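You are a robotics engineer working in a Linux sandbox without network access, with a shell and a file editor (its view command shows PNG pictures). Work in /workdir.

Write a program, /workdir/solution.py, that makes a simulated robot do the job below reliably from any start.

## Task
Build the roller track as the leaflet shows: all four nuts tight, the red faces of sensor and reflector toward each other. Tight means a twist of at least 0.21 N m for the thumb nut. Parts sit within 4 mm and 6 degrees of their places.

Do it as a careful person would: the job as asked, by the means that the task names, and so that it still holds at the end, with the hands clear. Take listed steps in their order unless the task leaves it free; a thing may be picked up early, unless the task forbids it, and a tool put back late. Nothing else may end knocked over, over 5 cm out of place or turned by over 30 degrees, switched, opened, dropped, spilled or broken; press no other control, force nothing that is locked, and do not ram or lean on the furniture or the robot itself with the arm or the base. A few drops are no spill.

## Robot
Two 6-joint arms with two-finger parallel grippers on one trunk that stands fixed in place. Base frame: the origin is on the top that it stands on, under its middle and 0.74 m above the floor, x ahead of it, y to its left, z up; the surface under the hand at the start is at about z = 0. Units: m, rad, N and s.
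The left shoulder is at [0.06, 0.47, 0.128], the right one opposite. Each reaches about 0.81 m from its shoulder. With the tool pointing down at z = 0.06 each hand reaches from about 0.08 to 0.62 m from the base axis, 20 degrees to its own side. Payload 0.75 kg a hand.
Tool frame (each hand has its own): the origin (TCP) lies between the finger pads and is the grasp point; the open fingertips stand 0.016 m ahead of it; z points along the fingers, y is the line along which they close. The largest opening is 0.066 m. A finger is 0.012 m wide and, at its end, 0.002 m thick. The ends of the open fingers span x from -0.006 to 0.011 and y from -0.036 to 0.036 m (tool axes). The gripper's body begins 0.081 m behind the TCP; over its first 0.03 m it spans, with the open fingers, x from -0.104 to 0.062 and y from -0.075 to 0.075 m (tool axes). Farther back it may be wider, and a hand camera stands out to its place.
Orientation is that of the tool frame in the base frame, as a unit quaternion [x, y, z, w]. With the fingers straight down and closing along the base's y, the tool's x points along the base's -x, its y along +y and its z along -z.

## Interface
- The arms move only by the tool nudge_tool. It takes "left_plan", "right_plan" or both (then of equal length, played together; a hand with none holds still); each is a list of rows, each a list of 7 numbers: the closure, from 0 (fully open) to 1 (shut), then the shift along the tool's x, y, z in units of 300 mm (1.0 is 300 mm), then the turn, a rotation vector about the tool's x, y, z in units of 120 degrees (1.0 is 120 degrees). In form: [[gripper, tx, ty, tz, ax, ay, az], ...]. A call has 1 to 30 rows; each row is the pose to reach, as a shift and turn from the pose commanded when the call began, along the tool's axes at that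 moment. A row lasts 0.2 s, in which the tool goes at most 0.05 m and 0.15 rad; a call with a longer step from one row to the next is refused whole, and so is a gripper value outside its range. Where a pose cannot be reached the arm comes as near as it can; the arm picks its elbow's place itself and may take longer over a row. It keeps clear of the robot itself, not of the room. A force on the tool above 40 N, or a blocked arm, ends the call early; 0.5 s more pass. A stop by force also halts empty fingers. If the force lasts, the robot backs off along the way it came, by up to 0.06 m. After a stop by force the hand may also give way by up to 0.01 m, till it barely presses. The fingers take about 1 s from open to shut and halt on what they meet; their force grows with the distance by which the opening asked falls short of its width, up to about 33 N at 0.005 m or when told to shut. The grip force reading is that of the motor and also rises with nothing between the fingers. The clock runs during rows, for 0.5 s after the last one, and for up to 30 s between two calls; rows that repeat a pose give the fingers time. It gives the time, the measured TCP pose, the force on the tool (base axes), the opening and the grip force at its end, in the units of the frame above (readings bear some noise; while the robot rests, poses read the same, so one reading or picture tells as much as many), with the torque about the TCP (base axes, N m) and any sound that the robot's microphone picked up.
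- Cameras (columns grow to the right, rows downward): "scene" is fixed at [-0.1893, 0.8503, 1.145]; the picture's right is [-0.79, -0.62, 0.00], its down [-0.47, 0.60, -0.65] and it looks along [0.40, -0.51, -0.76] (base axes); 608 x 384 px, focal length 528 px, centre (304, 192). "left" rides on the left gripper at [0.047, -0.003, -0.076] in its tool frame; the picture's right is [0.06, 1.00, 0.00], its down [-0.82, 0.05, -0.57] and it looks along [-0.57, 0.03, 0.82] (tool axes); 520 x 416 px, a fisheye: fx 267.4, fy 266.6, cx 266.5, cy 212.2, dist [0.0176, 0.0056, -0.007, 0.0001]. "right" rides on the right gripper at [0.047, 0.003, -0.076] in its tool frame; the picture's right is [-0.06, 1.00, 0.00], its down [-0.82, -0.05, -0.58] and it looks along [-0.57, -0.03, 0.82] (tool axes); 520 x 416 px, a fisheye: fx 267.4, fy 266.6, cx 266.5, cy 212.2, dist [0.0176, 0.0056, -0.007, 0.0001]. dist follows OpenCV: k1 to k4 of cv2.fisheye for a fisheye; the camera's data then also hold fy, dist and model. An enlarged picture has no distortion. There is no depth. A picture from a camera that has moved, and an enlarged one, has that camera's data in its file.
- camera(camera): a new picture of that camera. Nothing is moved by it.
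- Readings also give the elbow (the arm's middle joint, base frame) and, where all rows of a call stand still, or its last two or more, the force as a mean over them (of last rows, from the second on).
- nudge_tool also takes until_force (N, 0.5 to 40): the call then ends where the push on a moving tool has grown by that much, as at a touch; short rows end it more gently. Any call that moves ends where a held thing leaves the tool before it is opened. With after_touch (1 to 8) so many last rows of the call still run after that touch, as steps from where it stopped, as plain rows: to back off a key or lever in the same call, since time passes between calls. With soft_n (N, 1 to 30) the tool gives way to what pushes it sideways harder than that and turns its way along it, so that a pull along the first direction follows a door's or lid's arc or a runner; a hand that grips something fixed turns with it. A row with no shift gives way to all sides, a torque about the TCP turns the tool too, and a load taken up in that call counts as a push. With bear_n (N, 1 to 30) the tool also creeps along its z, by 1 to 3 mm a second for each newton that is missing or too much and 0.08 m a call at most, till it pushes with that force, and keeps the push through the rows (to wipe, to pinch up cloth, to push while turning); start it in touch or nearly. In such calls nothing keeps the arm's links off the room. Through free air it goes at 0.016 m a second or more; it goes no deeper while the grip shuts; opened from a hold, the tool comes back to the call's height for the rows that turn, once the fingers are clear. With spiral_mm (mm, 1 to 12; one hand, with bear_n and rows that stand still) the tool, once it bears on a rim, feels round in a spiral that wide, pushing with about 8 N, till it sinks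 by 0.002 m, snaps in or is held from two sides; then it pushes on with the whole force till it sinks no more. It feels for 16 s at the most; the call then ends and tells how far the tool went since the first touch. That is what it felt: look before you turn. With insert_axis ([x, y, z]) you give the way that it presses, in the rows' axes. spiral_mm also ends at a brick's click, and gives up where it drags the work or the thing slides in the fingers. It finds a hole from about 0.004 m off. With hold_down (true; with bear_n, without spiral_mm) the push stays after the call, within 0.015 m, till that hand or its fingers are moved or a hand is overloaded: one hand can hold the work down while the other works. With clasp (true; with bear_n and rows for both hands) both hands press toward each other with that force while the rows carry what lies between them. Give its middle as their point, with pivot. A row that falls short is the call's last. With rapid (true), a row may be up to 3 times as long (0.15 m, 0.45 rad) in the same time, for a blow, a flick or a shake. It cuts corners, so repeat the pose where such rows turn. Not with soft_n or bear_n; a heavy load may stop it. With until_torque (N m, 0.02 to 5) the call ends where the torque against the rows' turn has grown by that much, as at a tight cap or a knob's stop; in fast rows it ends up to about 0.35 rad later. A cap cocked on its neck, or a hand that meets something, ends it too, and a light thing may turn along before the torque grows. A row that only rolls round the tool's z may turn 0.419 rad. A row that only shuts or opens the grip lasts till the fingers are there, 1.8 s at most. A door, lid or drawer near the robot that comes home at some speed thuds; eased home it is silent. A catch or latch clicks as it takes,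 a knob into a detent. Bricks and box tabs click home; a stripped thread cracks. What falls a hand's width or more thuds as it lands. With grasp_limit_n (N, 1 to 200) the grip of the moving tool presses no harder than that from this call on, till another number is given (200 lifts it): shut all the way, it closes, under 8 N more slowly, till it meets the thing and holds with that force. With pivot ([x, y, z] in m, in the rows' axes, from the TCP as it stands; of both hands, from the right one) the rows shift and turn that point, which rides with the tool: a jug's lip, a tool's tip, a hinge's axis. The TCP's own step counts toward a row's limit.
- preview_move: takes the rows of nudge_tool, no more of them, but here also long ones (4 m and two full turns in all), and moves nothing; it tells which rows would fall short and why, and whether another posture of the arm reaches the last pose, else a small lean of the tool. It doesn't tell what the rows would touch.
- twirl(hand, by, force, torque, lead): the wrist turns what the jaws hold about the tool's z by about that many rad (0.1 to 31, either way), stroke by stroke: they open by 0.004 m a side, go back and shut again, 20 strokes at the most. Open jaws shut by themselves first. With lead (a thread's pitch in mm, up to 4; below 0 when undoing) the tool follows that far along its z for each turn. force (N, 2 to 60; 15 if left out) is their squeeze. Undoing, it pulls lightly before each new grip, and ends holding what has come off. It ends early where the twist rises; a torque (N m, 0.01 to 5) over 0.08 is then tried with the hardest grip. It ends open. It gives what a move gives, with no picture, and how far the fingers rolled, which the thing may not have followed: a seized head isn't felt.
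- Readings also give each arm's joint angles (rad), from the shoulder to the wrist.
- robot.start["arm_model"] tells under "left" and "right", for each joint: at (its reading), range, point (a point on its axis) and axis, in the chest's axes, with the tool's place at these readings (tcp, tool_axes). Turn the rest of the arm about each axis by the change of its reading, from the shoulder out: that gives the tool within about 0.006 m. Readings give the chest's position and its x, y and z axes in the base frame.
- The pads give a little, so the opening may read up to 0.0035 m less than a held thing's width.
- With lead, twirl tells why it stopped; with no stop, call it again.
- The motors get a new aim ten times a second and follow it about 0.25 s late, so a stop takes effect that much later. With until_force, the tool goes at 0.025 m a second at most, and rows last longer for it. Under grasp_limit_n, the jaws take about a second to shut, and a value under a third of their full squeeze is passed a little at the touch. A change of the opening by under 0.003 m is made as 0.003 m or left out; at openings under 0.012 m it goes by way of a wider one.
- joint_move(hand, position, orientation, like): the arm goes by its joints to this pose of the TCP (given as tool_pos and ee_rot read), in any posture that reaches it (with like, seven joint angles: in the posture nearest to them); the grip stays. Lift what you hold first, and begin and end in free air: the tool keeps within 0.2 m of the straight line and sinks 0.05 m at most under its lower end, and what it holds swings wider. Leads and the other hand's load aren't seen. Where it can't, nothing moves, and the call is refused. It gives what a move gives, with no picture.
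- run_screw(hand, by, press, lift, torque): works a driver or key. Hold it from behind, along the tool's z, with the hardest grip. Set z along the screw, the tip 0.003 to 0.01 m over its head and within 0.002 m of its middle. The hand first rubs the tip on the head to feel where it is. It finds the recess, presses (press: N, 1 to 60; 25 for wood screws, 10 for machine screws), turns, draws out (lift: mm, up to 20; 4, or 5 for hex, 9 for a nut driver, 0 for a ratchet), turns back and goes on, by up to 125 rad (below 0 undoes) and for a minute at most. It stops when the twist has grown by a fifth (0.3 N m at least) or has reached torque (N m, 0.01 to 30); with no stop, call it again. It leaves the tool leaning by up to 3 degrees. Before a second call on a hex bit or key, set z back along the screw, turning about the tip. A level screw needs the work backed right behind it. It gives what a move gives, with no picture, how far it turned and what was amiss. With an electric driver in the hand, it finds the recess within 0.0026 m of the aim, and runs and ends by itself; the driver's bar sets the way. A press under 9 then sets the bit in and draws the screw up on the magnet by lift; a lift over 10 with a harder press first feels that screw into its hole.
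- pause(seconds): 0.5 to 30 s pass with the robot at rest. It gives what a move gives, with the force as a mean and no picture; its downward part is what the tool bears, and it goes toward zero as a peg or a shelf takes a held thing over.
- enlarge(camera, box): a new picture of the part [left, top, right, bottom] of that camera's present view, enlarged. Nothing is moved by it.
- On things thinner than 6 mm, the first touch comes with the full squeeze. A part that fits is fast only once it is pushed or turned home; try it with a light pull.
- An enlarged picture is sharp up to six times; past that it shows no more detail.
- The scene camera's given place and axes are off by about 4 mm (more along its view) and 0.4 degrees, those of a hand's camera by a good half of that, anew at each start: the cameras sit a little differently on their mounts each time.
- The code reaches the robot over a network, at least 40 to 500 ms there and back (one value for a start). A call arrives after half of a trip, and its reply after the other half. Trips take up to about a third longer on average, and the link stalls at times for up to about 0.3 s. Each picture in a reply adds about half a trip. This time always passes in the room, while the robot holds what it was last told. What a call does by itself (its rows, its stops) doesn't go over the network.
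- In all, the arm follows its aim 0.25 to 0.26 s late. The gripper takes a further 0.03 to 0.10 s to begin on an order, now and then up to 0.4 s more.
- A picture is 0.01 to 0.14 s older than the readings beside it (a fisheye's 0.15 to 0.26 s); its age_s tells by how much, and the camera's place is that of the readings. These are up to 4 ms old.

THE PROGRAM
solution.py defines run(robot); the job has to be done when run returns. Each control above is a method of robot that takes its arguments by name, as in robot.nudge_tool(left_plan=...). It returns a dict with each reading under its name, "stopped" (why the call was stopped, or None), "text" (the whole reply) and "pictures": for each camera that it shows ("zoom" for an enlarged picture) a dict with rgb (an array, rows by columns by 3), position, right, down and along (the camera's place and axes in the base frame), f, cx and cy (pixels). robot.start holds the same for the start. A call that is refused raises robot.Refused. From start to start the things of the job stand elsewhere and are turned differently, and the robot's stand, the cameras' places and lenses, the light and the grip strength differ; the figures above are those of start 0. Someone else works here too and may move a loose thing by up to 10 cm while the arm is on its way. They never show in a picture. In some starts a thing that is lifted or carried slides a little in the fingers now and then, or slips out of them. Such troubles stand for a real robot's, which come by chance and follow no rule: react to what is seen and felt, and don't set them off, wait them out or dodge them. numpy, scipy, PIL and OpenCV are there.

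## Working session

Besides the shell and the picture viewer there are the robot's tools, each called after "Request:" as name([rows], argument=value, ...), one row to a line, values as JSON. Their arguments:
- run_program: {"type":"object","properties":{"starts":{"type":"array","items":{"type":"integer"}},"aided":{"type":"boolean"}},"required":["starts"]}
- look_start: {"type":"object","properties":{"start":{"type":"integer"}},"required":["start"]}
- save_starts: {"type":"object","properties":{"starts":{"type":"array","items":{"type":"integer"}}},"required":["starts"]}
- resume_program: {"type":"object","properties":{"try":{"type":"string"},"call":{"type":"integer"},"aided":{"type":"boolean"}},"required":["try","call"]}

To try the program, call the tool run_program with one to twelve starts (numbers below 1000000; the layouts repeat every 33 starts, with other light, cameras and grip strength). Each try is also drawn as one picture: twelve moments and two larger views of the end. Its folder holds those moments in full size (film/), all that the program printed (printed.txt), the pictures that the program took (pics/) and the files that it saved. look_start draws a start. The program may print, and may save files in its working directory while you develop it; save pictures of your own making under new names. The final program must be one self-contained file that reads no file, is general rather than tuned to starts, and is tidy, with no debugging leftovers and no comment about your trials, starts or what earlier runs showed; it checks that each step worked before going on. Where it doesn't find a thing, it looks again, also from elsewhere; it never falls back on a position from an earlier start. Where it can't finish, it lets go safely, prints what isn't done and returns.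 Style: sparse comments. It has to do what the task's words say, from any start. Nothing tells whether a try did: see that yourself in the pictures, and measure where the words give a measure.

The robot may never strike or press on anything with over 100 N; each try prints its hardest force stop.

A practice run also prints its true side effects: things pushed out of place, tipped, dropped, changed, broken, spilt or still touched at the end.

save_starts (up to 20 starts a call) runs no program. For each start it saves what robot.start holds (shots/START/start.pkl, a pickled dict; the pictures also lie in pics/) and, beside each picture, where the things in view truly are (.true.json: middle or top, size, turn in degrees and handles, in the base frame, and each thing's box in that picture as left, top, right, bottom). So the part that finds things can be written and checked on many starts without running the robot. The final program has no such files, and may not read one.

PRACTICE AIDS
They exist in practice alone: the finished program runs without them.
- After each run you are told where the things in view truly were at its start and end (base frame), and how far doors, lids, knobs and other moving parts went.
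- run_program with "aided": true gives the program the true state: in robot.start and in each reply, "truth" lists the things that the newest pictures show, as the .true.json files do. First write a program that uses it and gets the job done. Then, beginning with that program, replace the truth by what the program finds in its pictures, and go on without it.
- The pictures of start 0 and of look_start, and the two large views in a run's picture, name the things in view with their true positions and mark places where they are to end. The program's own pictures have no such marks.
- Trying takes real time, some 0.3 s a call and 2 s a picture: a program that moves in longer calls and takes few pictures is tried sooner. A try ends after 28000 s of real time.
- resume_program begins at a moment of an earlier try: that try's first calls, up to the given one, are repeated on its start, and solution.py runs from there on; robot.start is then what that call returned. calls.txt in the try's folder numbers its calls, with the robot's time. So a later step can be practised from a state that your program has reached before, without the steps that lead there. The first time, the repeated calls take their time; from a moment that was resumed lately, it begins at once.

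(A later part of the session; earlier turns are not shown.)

View /workdir/runs/034_start19/film.png

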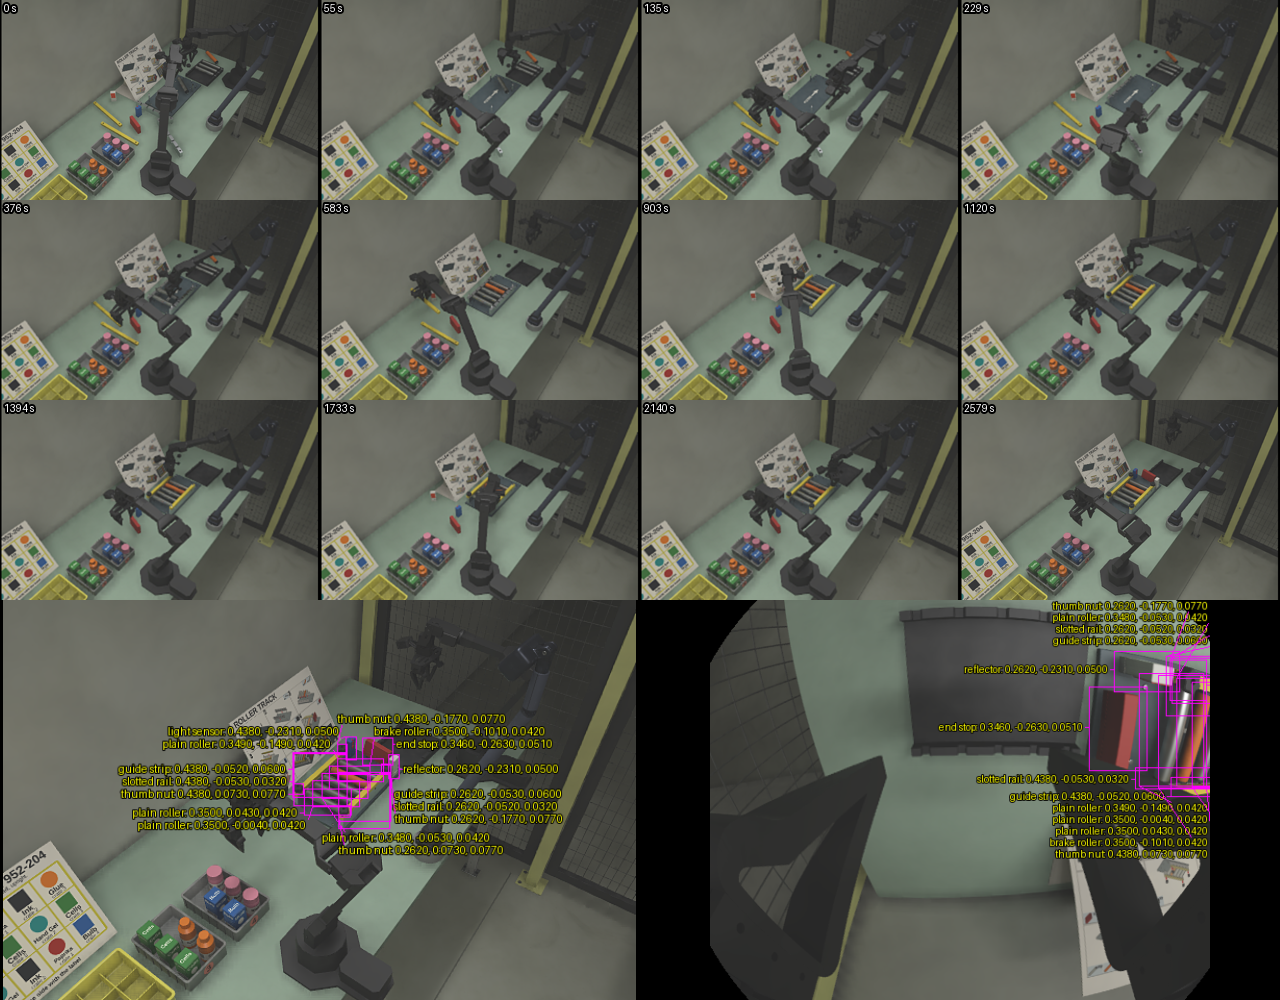

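```bash
cd /workdir && ls && wc -l src/*.py
```

```text
build.sh
calls.py
cfg.py
cp.py
dev.py
devmain.py
e1.py
e2.py
e3.py
e4.py
e5.py
ed.py
exp1.py
exp10.py
exp2.py
exp3.py
exp4.py
exp5.py
exp6.py
exp7.py
exp8.py
exp9.py
jq.py
kin.py
lay.py
lg.py
lib.py
mk.sh
mont.py
off.py
p1.py
pics
runs
shots
show.py
sol_032.py
sol_033.py
sol_034.py
solution.py
spy.py
src
src_028
st.py
st2.py
start0
t1.py
t10.py
t11.py
t12.py
t13.py
t14.py
t15.py
t16.py
t17.py
t18.py
t19.py
t2.py
t20.py
t21.py
t22.py
t23.py
t24.py
t25.py
t26.py
t27.py
t28.py
t29.py
t3.py
t4.py
t40.py
t41.py
t42.py
t43.py
t5.py
t50.py
t51.py
t52.py
t53.py
t6.py
t60.py
t61.py
t62.py
t63.py
t64.py
t65.py
t66.py
t67.py
t68.py
t7.py
t70.py
t71.py
t72.py
t73.py
t74.py
t8.py
t80.py
t81.py
t82.py
t83.py
t84.py
t85.py
t86.py
t87.py
t88.py
t89.py
t9.py
t90.py
t91.py
t92.py
t93.py
t94.py
v
vw.py
vw2.py
   286 src/a_base.py
   321 src/b_vision.py
   110 src/c_calib.py
   163 src/d_parts.py
   281 src/e_find.py
   402 src/f_plan.py
   638 src/g_job.py
    12 src/h_main.py
  2213 total
```

```bash
cd /workdir && cat src/g_job.py
```

```text
# ------------------------------------------------------------------ the job

# How far below the mouth of its seat a part is checked on its way down, and the offsets (mm) with which it is tried.
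LEVELS = {"rail": (0.007, 0.018, 0.04, 0.08), "strip": (0.007, 0.017, 0.08), "roller": (0.007, 0.017, 0.08), "brake roller": (0.007, 0.017, 0.08),
          "nut": (0.005,), "end stop": (0.007, 0.08), "sensor": (0.007, 0.08), "reflector": (0.007, 0.08)}
TRIES = ((0, 0), (0, 0), (0, 0), (1.2, 0), (-1.2, 0), (0, 0), (2.4, 0), (-2.4, 0), (0, 1.1), (0, -1.1), (1.2, 0), (-1.2, 0), (3.6, 0), (-3.6, 0), (2.4, 0), (-2.4, 0))
TIGHT, SNUG = 0.36, 0.16
STRIP_GRIPS = 0.0171, 0.0152  # the opening on an upright and on a toppled strip


class Lost(Failed):
    """A part is not where it was taken to be."""

    def __init__(self, part, why="is not where it should be"):
        super().__init__("the %s %s" % (part.kind, why))
        self.part = part


def note(*words):
    pass


class Job:
    def __init__(self, robot):
        self.robot = robot
        self.arms = [Arm(robot, "left"), Arm(robot, "right")]
        self.calibration = Calibration(self.arms)
        self.seats = seats()
        self.cell = self.taken = self.current = self.lost = None
        self.ghosts = []
        self.rng = np.random.default_rng(0)

    # ---- moving and looking

    def other(self, arm):
        return self.arms[arm is self.arms[0]]

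    def space(self, arm, without=None):
        return Space(self.cell, arm, self.other(arm), arm.held[0] if arm.held else without)

    def move(self, arm, path, opening=None, **options):
        stopped = arm.follow(path, opening, **options)
        if stopped:
            raise Failed("the %s arm was stopped: %s" % (arm.name, stopped))
        miss = log6(inv(forward(arm.side, path[-1])) @ forward(arm.side, arm.q))
        if options.get("free", True) and (norm(miss[:3]) > 0.02 or norm(miss[3:]) > 0.12):
            raise Failed("the %s arm fell short" % arm.name)

    def travel(self, arm, T, opening=None):
        """Goes to T through free air."""
        goal = arm.solve(T)
        load = apply(inv(arm.held[1]), arm.held[0].points) if arm.held else None
        route = None if goal is None else self.space(arm).route(arm.q, goal, max(arm.opening, opening or 0), load)
        if route is None:
            raise Failed("there is no free way for the %s arm" % arm.name)
        path = [q for a, b in zip([arm.q] + route, route) for q in arm.sweep(a, b)]
        self.move(arm, path, opening, rest=2)

    def park(self, arm):
        T = hover(0.3, 0.45 * arm.side, 0.26)
        if norm(arm.tool[:3, 3] - T[:3, 3]) > 0.03:
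            self.travel(arm, T)

    def withdraw(self, arm):
        """Lifts the hand with its load straight up, as far as it is among things."""
        points = apply(inv(arm.held[1]), arm.held[0].points) if arm.held else TIP[None]
        inward = unit((shoulder(arm.side) - arm.tool[:3, 3]) * [1, 1, 0])
        for _ in range(8):
            goals = [pose(0.02 * UP + pull * inward) @ arm.tool for pull in (0, 0.008, 0.02, -0.015)]
            goals = [T for T in goals if arm.solve(T) is not None]
            if apply(arm.tool, points)[:, 2].min() > CRUISE - 0.01 or not goals:
                break
            arm.follow(arm.line(goals[0], 0.01), free=False)

    def nearest(self, point):
        return min(self.arms, key=lambda arm: norm(shoulder(arm.side) - point))

    def look(self, arm):
        return View(arm, self.robot.camera(camera=arm.name)["pictures"][arm.name])

    def look_from(self, arm, poses):
        """A view from the first of the poses that the arm can get to, or None."""
        space = self.space(arm)
        for T in poses:
            q = arm.solve(T, 0.03)
            if q is not None and space.clearance(q, MAX_OPENING) > 0.015 and space.route(arm.q, q, MAX_OPENING):
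                self.travel(arm, T, MAX_OPENING)
                return self.look(arm)
        return None

    def scan(self, points, count, earlier=()):
        """Up to count new views, each from where it shows most of the points that are not well seen yet."""
        boxes = self.cell.leaflet_boxes() + [box for part in self.cell.parts if part.fitted for box in part.boxes()]
        views, last = [], None
        for _ in range(count):
            need = np.prod([1 - 0.8 * showing(view, view.tool, points, boxes) for view in [*earlier, *views]] + [np.ones(len(points))], axis=0)
            options = []
            for point, arm in itertools.product(self.rng.choice(points, 120, p=need / need.sum()), self.arms):
                heading = np.arctan2(*(point - shoulder(arm.side))[1::-1])
                turn, tilt, distance = self.rng.uniform((-1.8, -0.25, 0.2), (1.8, 0.6, 0.36))
                T = hover(*point, heading + turn, tilt) @ pose(-CAMERA - distance * np.array([-0.15, 0, 1]))
                if T[2, 3] > 0.13 and arm.solve(T, 0.03) is not None:
                    options.append((need @ showing(arm.open_view, T, points, boxes) * (1.4 if arm is last else 1), arm, T))
            options.sort(key=lambda option: -option[0])
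            for arm in dict.fromkeys(arm for _, arm, _ in options):
                self.park(self.other(arm))
                view = self.look_from(arm, [T for _, other, T in options if other is arm][:40])
                if view:
                    views, last = views + [view], arm
                    break
        return views

    # ---- getting to know the cell

    def find_plate(self):
        views = [View(arm, self.robot.start["pictures"][arm.name]) for arm in self.arms]
        for x, y in ((0.31, 0.14), (0.3, 0.25), (0.25, 0.15)):
            for arm in self.arms:
                self.move(arm, arm.sweep(arm.q, arm.solve(hover(x, y * arm.side, 0.27))), MAX_OPENING, rest=2)
                arm.open_view = self.look(arm)
                views.append(arm.open_view)
                arm.bench = bench_colour([view.rgb for view in views if view.arm is arm])
            for view in views[:-5:-1]:
                self.calibration.add(view)
            if self.calibration.records:
                return views
        raise Failed("the base plate was not found")

    def calibrate(self, arm):
        """Views of the plate from many postures."""
        views, s = [], arm.side
        for dx, dy, z, yaw, tilt in ((-0.03, 0.1, 0.2, -90, 8), (0.015, 0.1, 0.14, -130, 0), (-0.07, 0.06, 0.14, -45, 0),
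                                     (-0.05, 0.05, 0.15, 30, 0), (-0.12, 0.1, 0.2, 0, -10), (-0.02, 0.08, 0.17, -20, 20)):
            x, y = self.calibration.x[:2]
            view = self.look_from(arm, [hover(x + dx, y - 0.03 + s * (dy + extra), z, np.radians(yaw) * s, np.radians(tilt))
                                        for extra in np.arange(0, 0.4, 0.02)])
            if view:
                self.calibration.add(view)
                views.append(view)
        return views

    def overview(self, arm):
        """Views of the arm's half of the bench."""
        x, y = self.calibration.x[:2]
        views = []
        for dx, dy, z, tilt in ((-0.17, 0.17, 0.27, 0), (0, 0.2, 0.27, 0), (0.11, 0.22, 0.31, 10), (0.14, 0.42, 0.3, 8), (0, 0.42, 0.28, 0), (-0.14, 0.42, 0.28, 0)):
            shifts = [d for e in np.arange(0, 0.4, 0.02) for d in ((0, e), (e, 0), (-e, 0))]
            views.append(self.look_from(arm, [hover(max(x + dx, 0.17) + ex, y + arm.side * (dy + ey), z, 0, np.radians(tilt)) for ex, ey in shifts]))
        self.park(arm)
        return [view for view in views if view]

    def survey(self):
        views = self.find_plate()
        self.cell = Cell(self.calibration.plate)
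        self.cell.leaflet = shift(self.cell.plate[0, 3] + 0.11, self.cell.plate[1, 3] - 0.05)
        self.park(self.arms[1])
        for arm in self.arms:
            views += self.calibrate(arm) + self.overview(arm)
        for view in views:
            view.update()
        self.cell = Cell(self.calibration.plate)
        self.cell.find_furniture(views)
        self.locate(views)
        if any(map(self.cell.missing, COUNTS)):
            self.locate(views + self.scan(self.ground(), 8, views))
        self.cell.find_clutter()

    def ground(self):
        """Points all over the bench where a loose part may lie."""
        return self.cell.grid.at(0.02)[::9, ::9][self.cell.open_ground()[::9, ::9] > 0.5]

    def candidates(self, kind, views, mask, toppled):
        found = [part for lie in (lies(kind) if toppled else [0]) for part in self.cell.detect(kind, lie, views, self.cell.missing(kind), mask)]
        note("  candidates", kind, *["%d:%.2f(%.3f,%.3f)" % (p.lie, p.belief, *p.middle[:2]) for p in sorted(found, key=lambda p: -p.belief)[:6]])
        return distinct(found, self.cell.parts, DOUBTFUL)

    def locate(self, views, again=False):
        """Adds the missing parts that the views show. Doubtful ones, and all that are found again, get a close look first."""
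        cell = self.cell
        for kind in filter(cell.missing, COUNTS):
            for part in self.candidates(kind, views, cell.open_ground(), again)[:cell.missing(kind) + 2]:
                if cell.missing(kind) and not any(part.overlaps(other) for other in cell.parts + self.ghosts):
                    seen, close = [part], []
                    if again or part.belief < SURE:
                        close = self.scan(apply(part.T, part.points), 2)
                        seen = self.candidates(kind, close, cell.footprint(part.boxes(), 0.025) * cell.open_ground(), again) if close else seen
                    if seen and seen[0].belief > LIKELY:
                        part = seen[0]
                        part.faced, part.refound = part.faced or face(part, views + close, cell.boxes()), again
                        cell.parts.append(part)
                        note("found", part.kind, part.lie, np.round(part.middle, 3), round(part.belief, 2))
                    else:
                        self.ghosts.append(part)

    def search(self, kind, place=None):
        """Looks for a missing part: first round the place where it was, then all over the bench."""
        views, ground, self.ghosts = [], self.ground(), []
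        rounds = [(ground, 7), (ground, 7)]
        if place is not None:
            rounds[:0] = [(ground[norm((ground - place)[:, :2]) < radius], 2) for radius in (0.13, 0.22)]
        for points, count in rounds:
            if self.cell.missing(kind) and len(points):
                views += self.scan(points, count, views)
                self.locate(views, again=True)

    # ---- taking and setting down

    def fit(self, part, views, prior):
        """The best fit near the part's pose. A nut looks much the same a little turned, and a rail one slot further on."""
        steps = {"nut": [rot_z(a * PI / 12) for a in (-1, 1, 2)], "rail": [shift(SLOTS[1]), shift(SLOTS[3])]}.get(part.kind, [])
        fits = [Fit(views, part.edges, T, prior + wobble(views[-1], T), (9, 6, 4, 2.5), self.cell.boxes(part))
                for T in [part.T] + [part.T @ step for step in steps]]
        return max(fits, key=lambda fit: fit.merit - 150 * norm((fit.T - part.T)[:3, 3]))

    def refine(self, part, views, distance):
        """Updates the pose of a part at rest from views. False if the last one doesn't show it there."""
        def quality(fit):
            return max(part.evidence(fit), fit.score) * min(fit.support / 8, 1)
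        fit = self.fit(part, views[-1:], resting(part, distance, min(0.15, distance / part.high[0]), 0.0015))
        note("refine", part.kind, fit.seen, round(fit.score, 2), round(part.evidence(fit), 2), np.round(log6(inv(part.T) @ fit.T) * 1e3, 1))
        if quality(fit) < 0.45:
            wide = resting(part, 0.008, min(0.3, 0.008 / part.high[0]))
            moved = max((Fit(views[-1:], part.edges, part.T, wide + wobble(views[-1], part.T), (9, 6, 4, 2.5), self.cell.boxes(part), part.T @ exp6(step))
                         for step in self.rng.multivariate_normal(np.zeros(6), wide, 24)), key=lambda fit: fit.merit)
            note("  wide", moved.seen, round(quality(moved), 2), np.round(log6(inv(part.T) @ moved.T) * 1e3, 1))
            if quality(moved) > max(quality(fit) + 0.2, 0.5):
                fit = moved
        if quality(fit) < 0.28:  # close by, the hand's shadow may leave little to see
            return quality(fit) > 0.28 - 0.13 * (distance < 0.002) - 0.1 * part.refound
        part.T = fit.T
        if len(views) > 1:
            part.T = self.fit(part, views, resting(part, 0.003, 0.02)).T
            note("  joint", np.round(log6(inv(fit.T) @ part.T) * 1e3, 1), round(part.T[2, 3] * 1e3, 1))
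        return True

    def read_face(self, part):
        """Looks at a part from the side to tell which way it faces."""
        arm = self.nearest(part.middle)
        self.park(self.other(arm))
        for distance, sides in ((0.07, (-1, 1)), (0.1, (1, -1)), (0.13, (-1, 1))):
            poses = [planar(*part.T[:2, 3], 0, yaw_of(part.T) + side * PI / 2 + turn) @ hover(-distance - part.lie * 0.02, 0, z, 0, tilt)
                     for tilt in (0, 0.3, 0.6) for turn in (0, 0.6, -0.6) for side in sides for z in (0.13 - 0.03 * (part.lie > 0), 0.17)]
            view = self.look_from(arm, poses)
            if view and self.refine(part, [view], 0.003) and face(part, [view], self.cell.boxes(part)):
                return True
        return False

    def way_to(self, arm, part, grip):
        way = reach(self.space(arm, part), part, part.T, grip, leans=LEANS + (0.35, -0.35) * part.round)
        if way is None:
            raise Failed("the %s can't be gripped as planned" % part.kind)
        return way

    def take(self, move):
        arm, part, grip = move.arm, move.part, move.grip
        self.current = move
        part.tried.append((arm, grip))
        self.park(self.other(arm))
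        # A long part is first seen from over its near end, which fixes both its place and its height.
        back = unit(move.take.top[:3, 0] * [1, 1, 0]) * max(0, grip.load[:, 0].max() - 0.06)
        views = [self.look_from(arm, [pose(k * (back + 0.3 * norm(back) * UP)) @ move.take.top for k in (1, 0.7, 0.4)]) if norm(back) > 0 else None]
        if views[0] is None:
            self.travel(arm, move.take.top, MAX_OPENING)
            views = [self.look(arm)]
        if not self.refine(part, views, 0.003):
            raise Lost(part)
        way = self.way_to(arm, part, grip)
        if norm((way.top - arm.tool)[:3, 3]) > 0.01:
            self.travel(arm, way.top)
        self.move(arm, arm.line(shift(z=way.rise) @ way.T), way.opening + 0.012, rest=2)
        if not self.refine(part, (views if part.size[0] > 0.15 else []) + [self.look(arm)], 0.0015):
            raise Lost(part)
        way = move.take = self.way_to(arm, part, grip)
        self.move(arm, arm.line(shift(z=way.rise - 0.004) @ way.T), way.opening, rest=2)
        self.move(arm, arm.line(way.T, 0.015), rest=2)
        error = log6(inv(way.T) @ arm.tool)
< truncated lines 277-350 >
...@ offset @ arm.held[1], inv(arm.held[1])[:3, 3], max(0.03, part.high[0])
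        arm.approach(*target(depth + 0.003))
        note("  above", np.round(apply(inv(shift(z=depth) @ goal) @ arm.tool @ inv(arm.held[1]), ends) - ends, 4).ravel() * 1e3)
        for level in LEVELS[part.kind]:
            z = max(depth - level, -0.001)
            for push in range(3):
                if arm.creep(*target(z)):
                    return False
                if feel:
                    arm.feel_down()
                goal = self.sight(move)
                height = apply(inv(goal) @ part.T, ends)[:, 2].max()
                note("  level", level, np.round(apply(inv(shift(z=z) @ goal) @ part.T, ends) - ends, 4).ravel() * 1e3, arm.force, "felt" * feel)
                drift = log6(inv(goal @ offset) @ part.T) * [1, 1, 0, 0, 0, 1]
                if feel:
                    return height < 0.006
                if part.kind == "nut" and self.catch_thread(arm, shift(z=NUT_RUN) @ goal):
                    return True
                if part.kind != "nut" and height < max(z, 0) + (0.0035 if z > 0 else 0.002 * (push + 1)):
                    break
                if part.kind == "nut" or height > depth - 0.0025:
                    drifts.append(drift)
                    return False
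                if push == 2 or height > z + 0.008:
                    return False
        return True

    def insert(self, move):
        arm, seat = move.arm, move.seat
        self.carry(move, move.put)
        drifts = [np.zeros(6)]
        for i, (x, y) in enumerate(TRIES):
            if self.enter(move, shift(x / 1000, y / 1000) @ exp6(-np.mean(drifts, axis=0)), drifts, seat.mouth == PIN_TOP and i % 3 > 0):
                break
        else:
            raise Failed("the %s doesn't go into its place" % seat.name)
        if seat.kind == "strip":
            self.settle(move)
        self.occupy(move)
        self.let_go(arm, move.put)
        self.confirm(arm, seat)

    def settle(self, move):
        """Presses a strip home. If it hangs on the end of a roller, it is lifted and brought down along the studs' inner sides."""
        arm, part = move.arm, move.part
        outward = unit((move.T - self.cell.plate)[:3, 3] * [1, 1, 0])
        goal = self.sight(move)
        for way in (0.001, 0.003, 0.005, 0.007):
            for z in (0.009, -0.0015) if way > 0.001 else (-0.0015,):
                self.move(arm, arm.line(pose(way * outward + z * UP) @ goal @ arm.held[1], 0.004), free=False, rest=2)
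            goal = self.sight(move)
            ends = apply(inv(goal) @ part.T, np.outer([1, -1], [0.1, 0, 0]))
            note("  settle", np.round(ends * 1e3, 1).ravel(), arm.force)
            if ends[:, 2].max() < 0.002:
                break

    def occupy(self, move):
        part, seat = move.part, move.seat
        part.T = self.cell.plate @ min(seat.poses(), key=lambda T: norm(log6(inv(self.cell.plate @ T) @ move.T)))
        part.T = shift(z=NUT_RUN * (part.kind == "nut")) @ part.T
        part.fitted, seat.part, seat.turned, seat.snug = True, part, 0.0, False

    def catch_thread(self, arm, T):
        """Gives the nut on the stud's tip a first turn. True if it then stands a light pull."""
        grip = arm.held[1]
        self.move(arm, arm.arc(shift(z=-0.001) @ T, grip, 0, max(min(self.space(arm).stroke(T, grip), 2.0), 0.4)), free=False)
        before = arm.tool
        self.move(arm, arm.line(shift(z=0.009) @ before, 0.004), free=False)
        note("  pull up", np.round((arm.tool - before)[:3, 3] * 1e3, 1), arm.force)
        return arm.tool[2, 3] - before[2, 3] < 0.007 and arm.force[2] < -10.5

    def confirm(self, arm, seat):
        """Checks that the part just let go sits in its seat. If it doesn't, it counts as a loose part again."""
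        part, seated = seat.part, seat.part.T
        view, best = self.look(arm), None
        for turn in (None, 0.0, 1.2):
            if turn is not None:
                view = self.look_from(arm, [planar(*seated[:2, 3], 0, a) @ hover(-back, 0, 0.17, 0, tilt) for tilt in (0, 0.3, 0.6)
                                            for back in (0.02, 0.06) for a in turn - arm.side * np.array([0.8, 0.2, 1.4, -0.4])])
            if view:
                near, far = self.fit(part, [view], resting(part, 0.0015, 0.01 + 0.1 * (part.kind == "nut"))), self.fit(part, [view], spread(*[0.006] * 3, 1e-3, 0.08, 0.08))
                fit = far if far.merit > near.merit + 0.1 * near.seen + 2 else near
                off = norm(apply(fit.T, part.points) - apply(seated, part.points)).max() if part.kind != "nut" else norm(fit.T[:3, 3] - seated[:3, 3])
                note("confirm", part.kind, near.seen, round(near.score, 2), round(far.score, 2), fit is far, np.round(log6(inv(seated) @ fit.T) * 1e3, 1))
                if fit.score > 0.35 and fit.support > 14 and off < 0.004:
                    break
                best = fit if fit.score > (best.score if best else 0.4) else best
        else:
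            part.fitted, seat.part = False, None
            if best is None:
                raise Lost(part)
            part.T = best.T
            raise Failed("the %s doesn't sit right" % seat.name)
        if part.kind in HOUSINGS and self.read_face(part) and part.T[:3, 1] @ seated[:3, 1] < 0:
            part.fitted, seat.part = False, None
            raise Failed("the %s faces the wrong way" % seat.name)
        seat.done = part.kind != "nut"

    def pull(self, arm, T, grip, span):
        """Turns the gripped nut from T in small steps till it is tight or the fingers slip. Gives the twist that was held."""
        angle, twists, start = 0.0, [0.0], arm.tool @ inv(grip)
        while angle < span and min(twists[-2:]) < TIGHT and sum(twist > SNUG for twist in twists) < 20:
            step = 0.12 if len(twists) > 2 and max(twists[-2:]) < SNUG else 0.04
            before, after = arm.through([T @ rot_z(-a) @ grip for a in (angle, angle + step)])
            angle += step
            stopped = arm.send([arm.command + after - before] * 2)
            twists.append(arm.twist)
            if stopped or norm((arm.tool @ inv(grip) - start)[:2, 3]) > 0.004:
                break
        note("    pull", np.round(np.array(twists) * 100))
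        return np.minimum(twists[1:], twists[:-1]).max()

    def stroke(self, arm, T, grip, span, slowly):
        """Turns the gripped nut from T and goes back with open fingers. Gives the angle turned and the twist met."""
        if slowly:
            twist = self.pull(arm, T, grip, span - 0.1)
        else:
            twist = SNUG if arm.follow(arm.arc(T, grip, 0, span), free=False, until_torque=0.25) else arm.twist
        angle = wrap(yaw_of(T) - yaw_of(arm.tool @ inv(grip)) - 1) + 1
        note("  stroke", round(angle, 2), round(twist, 2), arm.opening, arm.force, np.round(((arm.tool @ inv(grip))[:3, 3] - T[:3, 3]) * 1e3, 1))
        arm.grip(NUT_OPENING)
        self.move(arm, arm.arc(T, grip, angle, 0))
        return angle, twist

    def screw(self, seat):
        """Runs a nut down its stud and pulls it tight."""
        part = seat.part
        plans = [(plan, arm) for arm in self.arms for plan in [Space(self.cell, arm, without=part).strokes(shift(z=NUT_RUN) @ self.cell.plate @ seat.T)] if plan]
        if not plans:
            raise Failed("there is no room to turn " + seat.name)
        (_, T, grip, span, way), arm = max(plans, key=lambda option: option[0][0])
        note("  screw", arm.name, "tilt", round(np.degrees(np.arccos(-grip[2, 2]))), "span", span)
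        self.park(self.other(arm))
        self.travel(arm, way.top, MAX_OPENING)
        if self.refine(part, [self.look(arm)], 0.0015):
            T = shift(*part.T[:2, 3] - T[:2, 3]) @ T
        self.move(arm, arm.line(shift(z=0.02) @ T @ grip), NUT_OPENING, rest=2)
        self.move(arm, arm.line(T @ grip, 0.01), rest=2)
        pulls = 0
        for _ in range(int(130 / span)):
            arm.grip(0.0)
            if abs(arm.opening - NUT_WIDTH) > 0.005:
                self.let_go(arm, way)
                self.confirm(arm, seat)
                raise Failed("the grip on %s missed" % seat.name)
            if seat.turned > 55 and not seat.snug:  # it spins below its thread: lift it to the thread's start
                seat.turned = 0.0
            down, left = NUT_RUN * min(seat.turned / NUT_TURN, 1), NUT_TURN - seat.turned
            slowly = seat.snug or -10 < left < 0.5
            angle, twist = self.stroke(arm, shift(z=-down) @ T, grip, span if slowly or left < 0 else min(span, left - 0.2), slowly)
            part.T = shift(z=NUT_RUN - down) @ self.cell.plate @ seat.T
            pulls += slowly and twist > 0.8 * TIGHT
            seat.done = slowly and (twist >= TIGHT or pulls >= 3)
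            seat.turned, seat.snug = seat.turned + max(angle, 0.1), twist >= SNUG
            if seat.done:
                break
        note("  turned", seat.turned)
        self.let_go(arm, way)
        if not seat.done:
            raise Failed("%s doesn't get tight" % seat.name)

    # ---- the steps

    def carry_out(self, move):
        note("==", move.arm.name, move.part.kind, "->", move.seat.name if move.seat else np.round(move.T[:2, 3], 3), round(move.cost, 1),
             "tilt", round(np.degrees(np.arccos(-move.grip.T[2, 2]))))
        self.take(move)
        if move.seat:
            self.insert(move)
        else:
            self.put_down(move, move.T, move.put)

    def stand_up(self, first, second):
        """Passes a toppled part from one hand to the other in mid-air; the second hand sets it down upright."""
        giver, taker, lying, part, hold = first.arm, second.arm, first.part, second.part, second.grip
        note("== stand up", giver.name, lying.kind, lying.lie, np.round(first.grip.T[:3, 3], 3), np.round(hold.T[:3, 3], 3), np.round(second.T[:2, 3], 2))
        self.take(first)
        self.travel(giver, first.T @ giver.held[1])
        self.in_hand(giver)
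        part.T, opening = lying.T @ lying.upright, hold.width + 0.016
        self.travel(taker, part.T @ hold.T @ shift(z=-0.08), MAX_OPENING)
        for back in (0.045, 0.0):
            fit = Fit([self.look(taker)], part.edges, part.T, spread(*[0.002] * 3, *[0.02] * 3), (12, 7, 4, 2.5), arm_boxes(giver, giver.q, giver.opening))
            note("  offered", fit.seen, round(fit.score, 2), np.round(log6(inv(part.T) @ fit.T) * 1e3, 1))
            part.T = fit.T if fit.score > 0.4 else part.T
            self.move(taker, taker.line(part.T @ hold.T @ shift(z=-back), 0.015), opening if back == 0 else None, rest=2)
        taker.grip(0.0)
        if not hold.holds(taker.opening):
            taker.grip(opening)
            self.move(taker, taker.line(taker.tool @ shift(z=-0.08)))
            self.park(taker)
            raise Failed("the %s wasn't taken over" % part.kind)
        giver.grip(first.grip.width + 0.012)
        giver.held, taker.held, self.taken, self.current = None, (part, hold.T), hold.T, second
        self.cell.parts[self.cell.parts.index(lying)] = part
        self.move(giver, giver.line(giver.tool @ shift(z=-0.06), 0.015), free=False)
        part.T = taker.tool @ inv(hold.T)
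        self.park(giver)
        self.in_hand(taker)
        self.put_down(second, second.T, second.put)

    def step(self, seat):
        """Does the next thing that brings the seat nearer to being done."""
        if seat.part:
            return self.screw(seat) if seat.kind == "nut" else self.confirm(self.current.arm, seat)
        planner = Planner(self.cell, self.arms, self.seats)
        parts = [part for part in self.cell.parts if part.kind == seat.kind and not part.fitted]
        for part in parts:
            part.faced = part.faced or self.read_face(part)
            if not part.faced:
                raise Lost(part)
            moves = part.lie and planner.handover(part)
            if moves:
                return self.stand_up(*moves)
        move = planner.clearing() or planner.next_move([part for part in parts if not part.lie], seat)
        if move:
            return self.carry_out(move)
        if self.cell.missing(seat.kind):
            self.search(seat.kind)
            raise Failed("a %s was not in sight" % seat.kind)
        raise Lost(min(parts, key=lambda part: part.belief), "can't be got at")

    def empty_hands(self):
        """Gets the hands empty and clear after a step went wrong."""
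        move = self.current
        for arm in self.arms:
            if arm.held and not move.grip.holds(arm.opening):
                move.part.T, arm.held = arm.tool @ inv(arm.held[1]), None
                if move.seat and norm((move.part.T - move.T)[:2, 3]) < 0.01:
                    self.occupy(move)
                else:
                    self.lost = move.part
            if not arm.held and arm.closure > 0.9:
                arm.grip(max(arm.opening, move.grip.width) + 0.012)
            self.withdraw(arm)
            if arm.held:
                self.put_down(move, move.origin, move.take)

    def recover(self):
        """Empties the hands and looks for a part that got lost."""
        self.empty_hands()
        if self.lost:
            lost, self.lost = self.lost, None
            self.cell.parts.remove(lost)
            self.search(lost.kind, lost.middle)

    def complete(self, seat):
        """Works at one seat till it is done, recovering from setbacks."""
        problem, setbacks = None, 0
        while not seat.done:
            try:
                checkpoint(self)
                if problem:
                    self.recover()
                problem = None
                self.step(seat)
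            except Failed as failure:
                note("FAILED", failure)
                problem, setbacks = failure, setbacks + 1
                self.lost = getattr(failure, "part", self.lost)
                if setbacks > 7:
                    raise

    def retighten(self, nuts):
        """A strip settles under its second nut, so all nuts are pulled again till they are fully down and stay tight."""
        for _ in range(4):
            before = [nut.turned for nut in nuts]
            for nut in nuts:
                nut.done = False
                self.complete(nut)
            if all(NUT_TURN - 1 < nut.turned < turned + 1.5 for nut, turned in zip(nuts, before)):
                break

    def build(self):
        nuts = [seat for seat in self.seats if seat.kind == "nut"]
        for seat in self.seats:
            self.complete(seat)
            if seat in nuts[-1:]:
                self.retighten(nuts)

    def finish(self):
        """Sets down what is still held and takes both hands clear."""
        self.lost = None
        steps = [self.empty_hands] + [functools.partial(self.park, arm) for arm in self.arms]
        for step in steps if self.cell else []:
            try:
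                step()
            except Failed as failure:
                print("While clearing up:", failure)
```

```bash
cd /workdir && sed -n 275,352p src/g_job.py; cat src/h_main.py
```

```text
        self.move(arm, arm.line(way.T, 0.015), rest=2)
        error = log6(inv(way.T) @ arm.tool)
        arm.grip(0.0)
        note("grip", np.round(error * 1e3, 1), np.round(log6(inv(way.T) @ arm.tool) * 1e3, 1), arm.opening)
        if not grip.holds(arm.opening):
            self.let_go(arm, way)
            raise Lost(part)
        if part.kind == "strip" and abs(arm.opening - STRIP_GRIPS[1 - part.lie]) < 0.0005:
            self.let_go(arm, way)
            self.cell.parts[self.cell.parts.index(part)] = Part(part.kind, part.T, 1 - part.lie)
            raise Failed("the strip lies on another side than it seemed")
        self.taken, move.origin = grip.T @ exp6(error * [1, 0, 1, 0, 1, 0]), part.T
        arm.held = part, self.taken
        self.move(arm, arm.line(shift(z=way.rise) @ way.T, 0.02))
        self.move(arm, arm.line(way.top), rest=2)
        self.in_hand(arm)

    def let_go(self, arm, way):
        arm.grip(way.opening)
        arm.held = None
        self.move(arm, arm.line(shift(z=way.rise) @ arm.tool, 0.02), free=False)
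        self.move(arm, arm.line(way.top), MAX_OPENING, rest=2)

    def in_hand(self, arm):
        """Measures how the part lies in the fingers."""
        if not self.current.grip.holds(arm.opening):
            raise Failed("the %s has slipped" % arm.held[0].kind)
        (part, held), view = arm.held, self.look(arm)
        fit, slid = in_fingers(part, self.taken, view, held)
        note("in hand", part.kind, fit.seen, round(fit.score, 2), "SLID" * slid, np.round(log6(self.taken @ inv(view.tool) @ fit.T) * 1e3, 1))
        if fit.score > 0.3:
            arm.held = part, inv(fit.T) @ view.tool
            self.taken = arm.held[1] if slid else self.taken
        part.T = view.tool @ inv(arm.held[1])
        return view

    def carry(self, move, way):
        """Brings the part over a place."""
        arm = move.arm
        T = way.top @ inv(move.grip.T) @ arm.held[1]
        self.travel(arm, T if arm.solve(T, 0.02) is not None and move.seat else way.top)

    def put_down(self, move, T, way):
        """Sets the held part on the bench at T."""
        arm, part = move.arm, move.part
        self.carry(move, way)
        for z in (0.012, -0.0015):
            self.in_hand(arm)
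            goal = shift(z=z) @ way.T @ inv(move.grip.T) @ arm.held[1]
            if arm.solve(goal) is None:
                goal = shift(z=z + T[2, 3] - apply(way.T @ inv(arm.held[1]), part.points)[:, 2].min()) @ way.T
            self.move(arm, arm.line(goal, 0.03 if z > 0 else 0.006), free=z > 0, rest=2)
        part.T = self.cell.lay(part, arm.tool @ inv(arm.held[1]))
        if part.round:
            arm.grip(move.grip.width + 0.003, rows=10)
        self.let_go(arm, way)

    # ---- fitting

    def sight(self, move):
        """Measures the held part and the plate in one view. Gives the pose that the part is to get, in that view's terms."""
        view, plate = self.in_hand(move.arm), self.cell.plate
        fit = Fit([view], plate_edges, plate, wobble(view, plate, 0.001, 0.003), (5, 3, 2), self.cell.boxes())
        note("  plate", fit.seen, round(fit.score, 2), np.round(((fit.T @ inv(plate) @ move.T)[:3, 3] - move.T[:3, 3]) * 1e3, 1))
        return fit.T @ inv(plate) @ move.T if fit.support > 20 and fit.score > 0.5 else move.T

    def enter(self, move, offset, drifts, feel):
        """Lowers the held part from above its seat, level by level. False if it hangs; where it landed then goes into drifts."""
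        arm, part = move.arm, move.part
        depth = move.seat.mouth - move.T[2, 3]
        ends = np.outer([1, -1], [0.9 * part.high[0], 0, 0])
        self.move(arm, arm.line(shift(z=depth + 0.02) @ move.T @ arm.held[1]), free=False, rest=2)
        goal = self.sight(move)

        def target(z):
            return shift(z=z) @ goal @ offset @ arm.held[1], inv(arm.held[1])[:3, 3], max(0.03, part.high[0])
        arm.approach(*target(depth + 0.003))
        note("  above", np.round(apply(inv(shift(z=depth) @ goal) @ arm.tool @ inv(arm.held[1]), ends) - ends, 4).ravel() * 1e3)


def run(robot):
    job = Job(robot)
    try:
        job.survey()
        job.build()
    except Exception as failure:
        print("Stopping:", failure)
    job.finish()
    undone = [seat.name for seat in job.seats if not seat.done]
    print("Not done: " + ", ".join(undone) if undone else "The roller track is built.")
```

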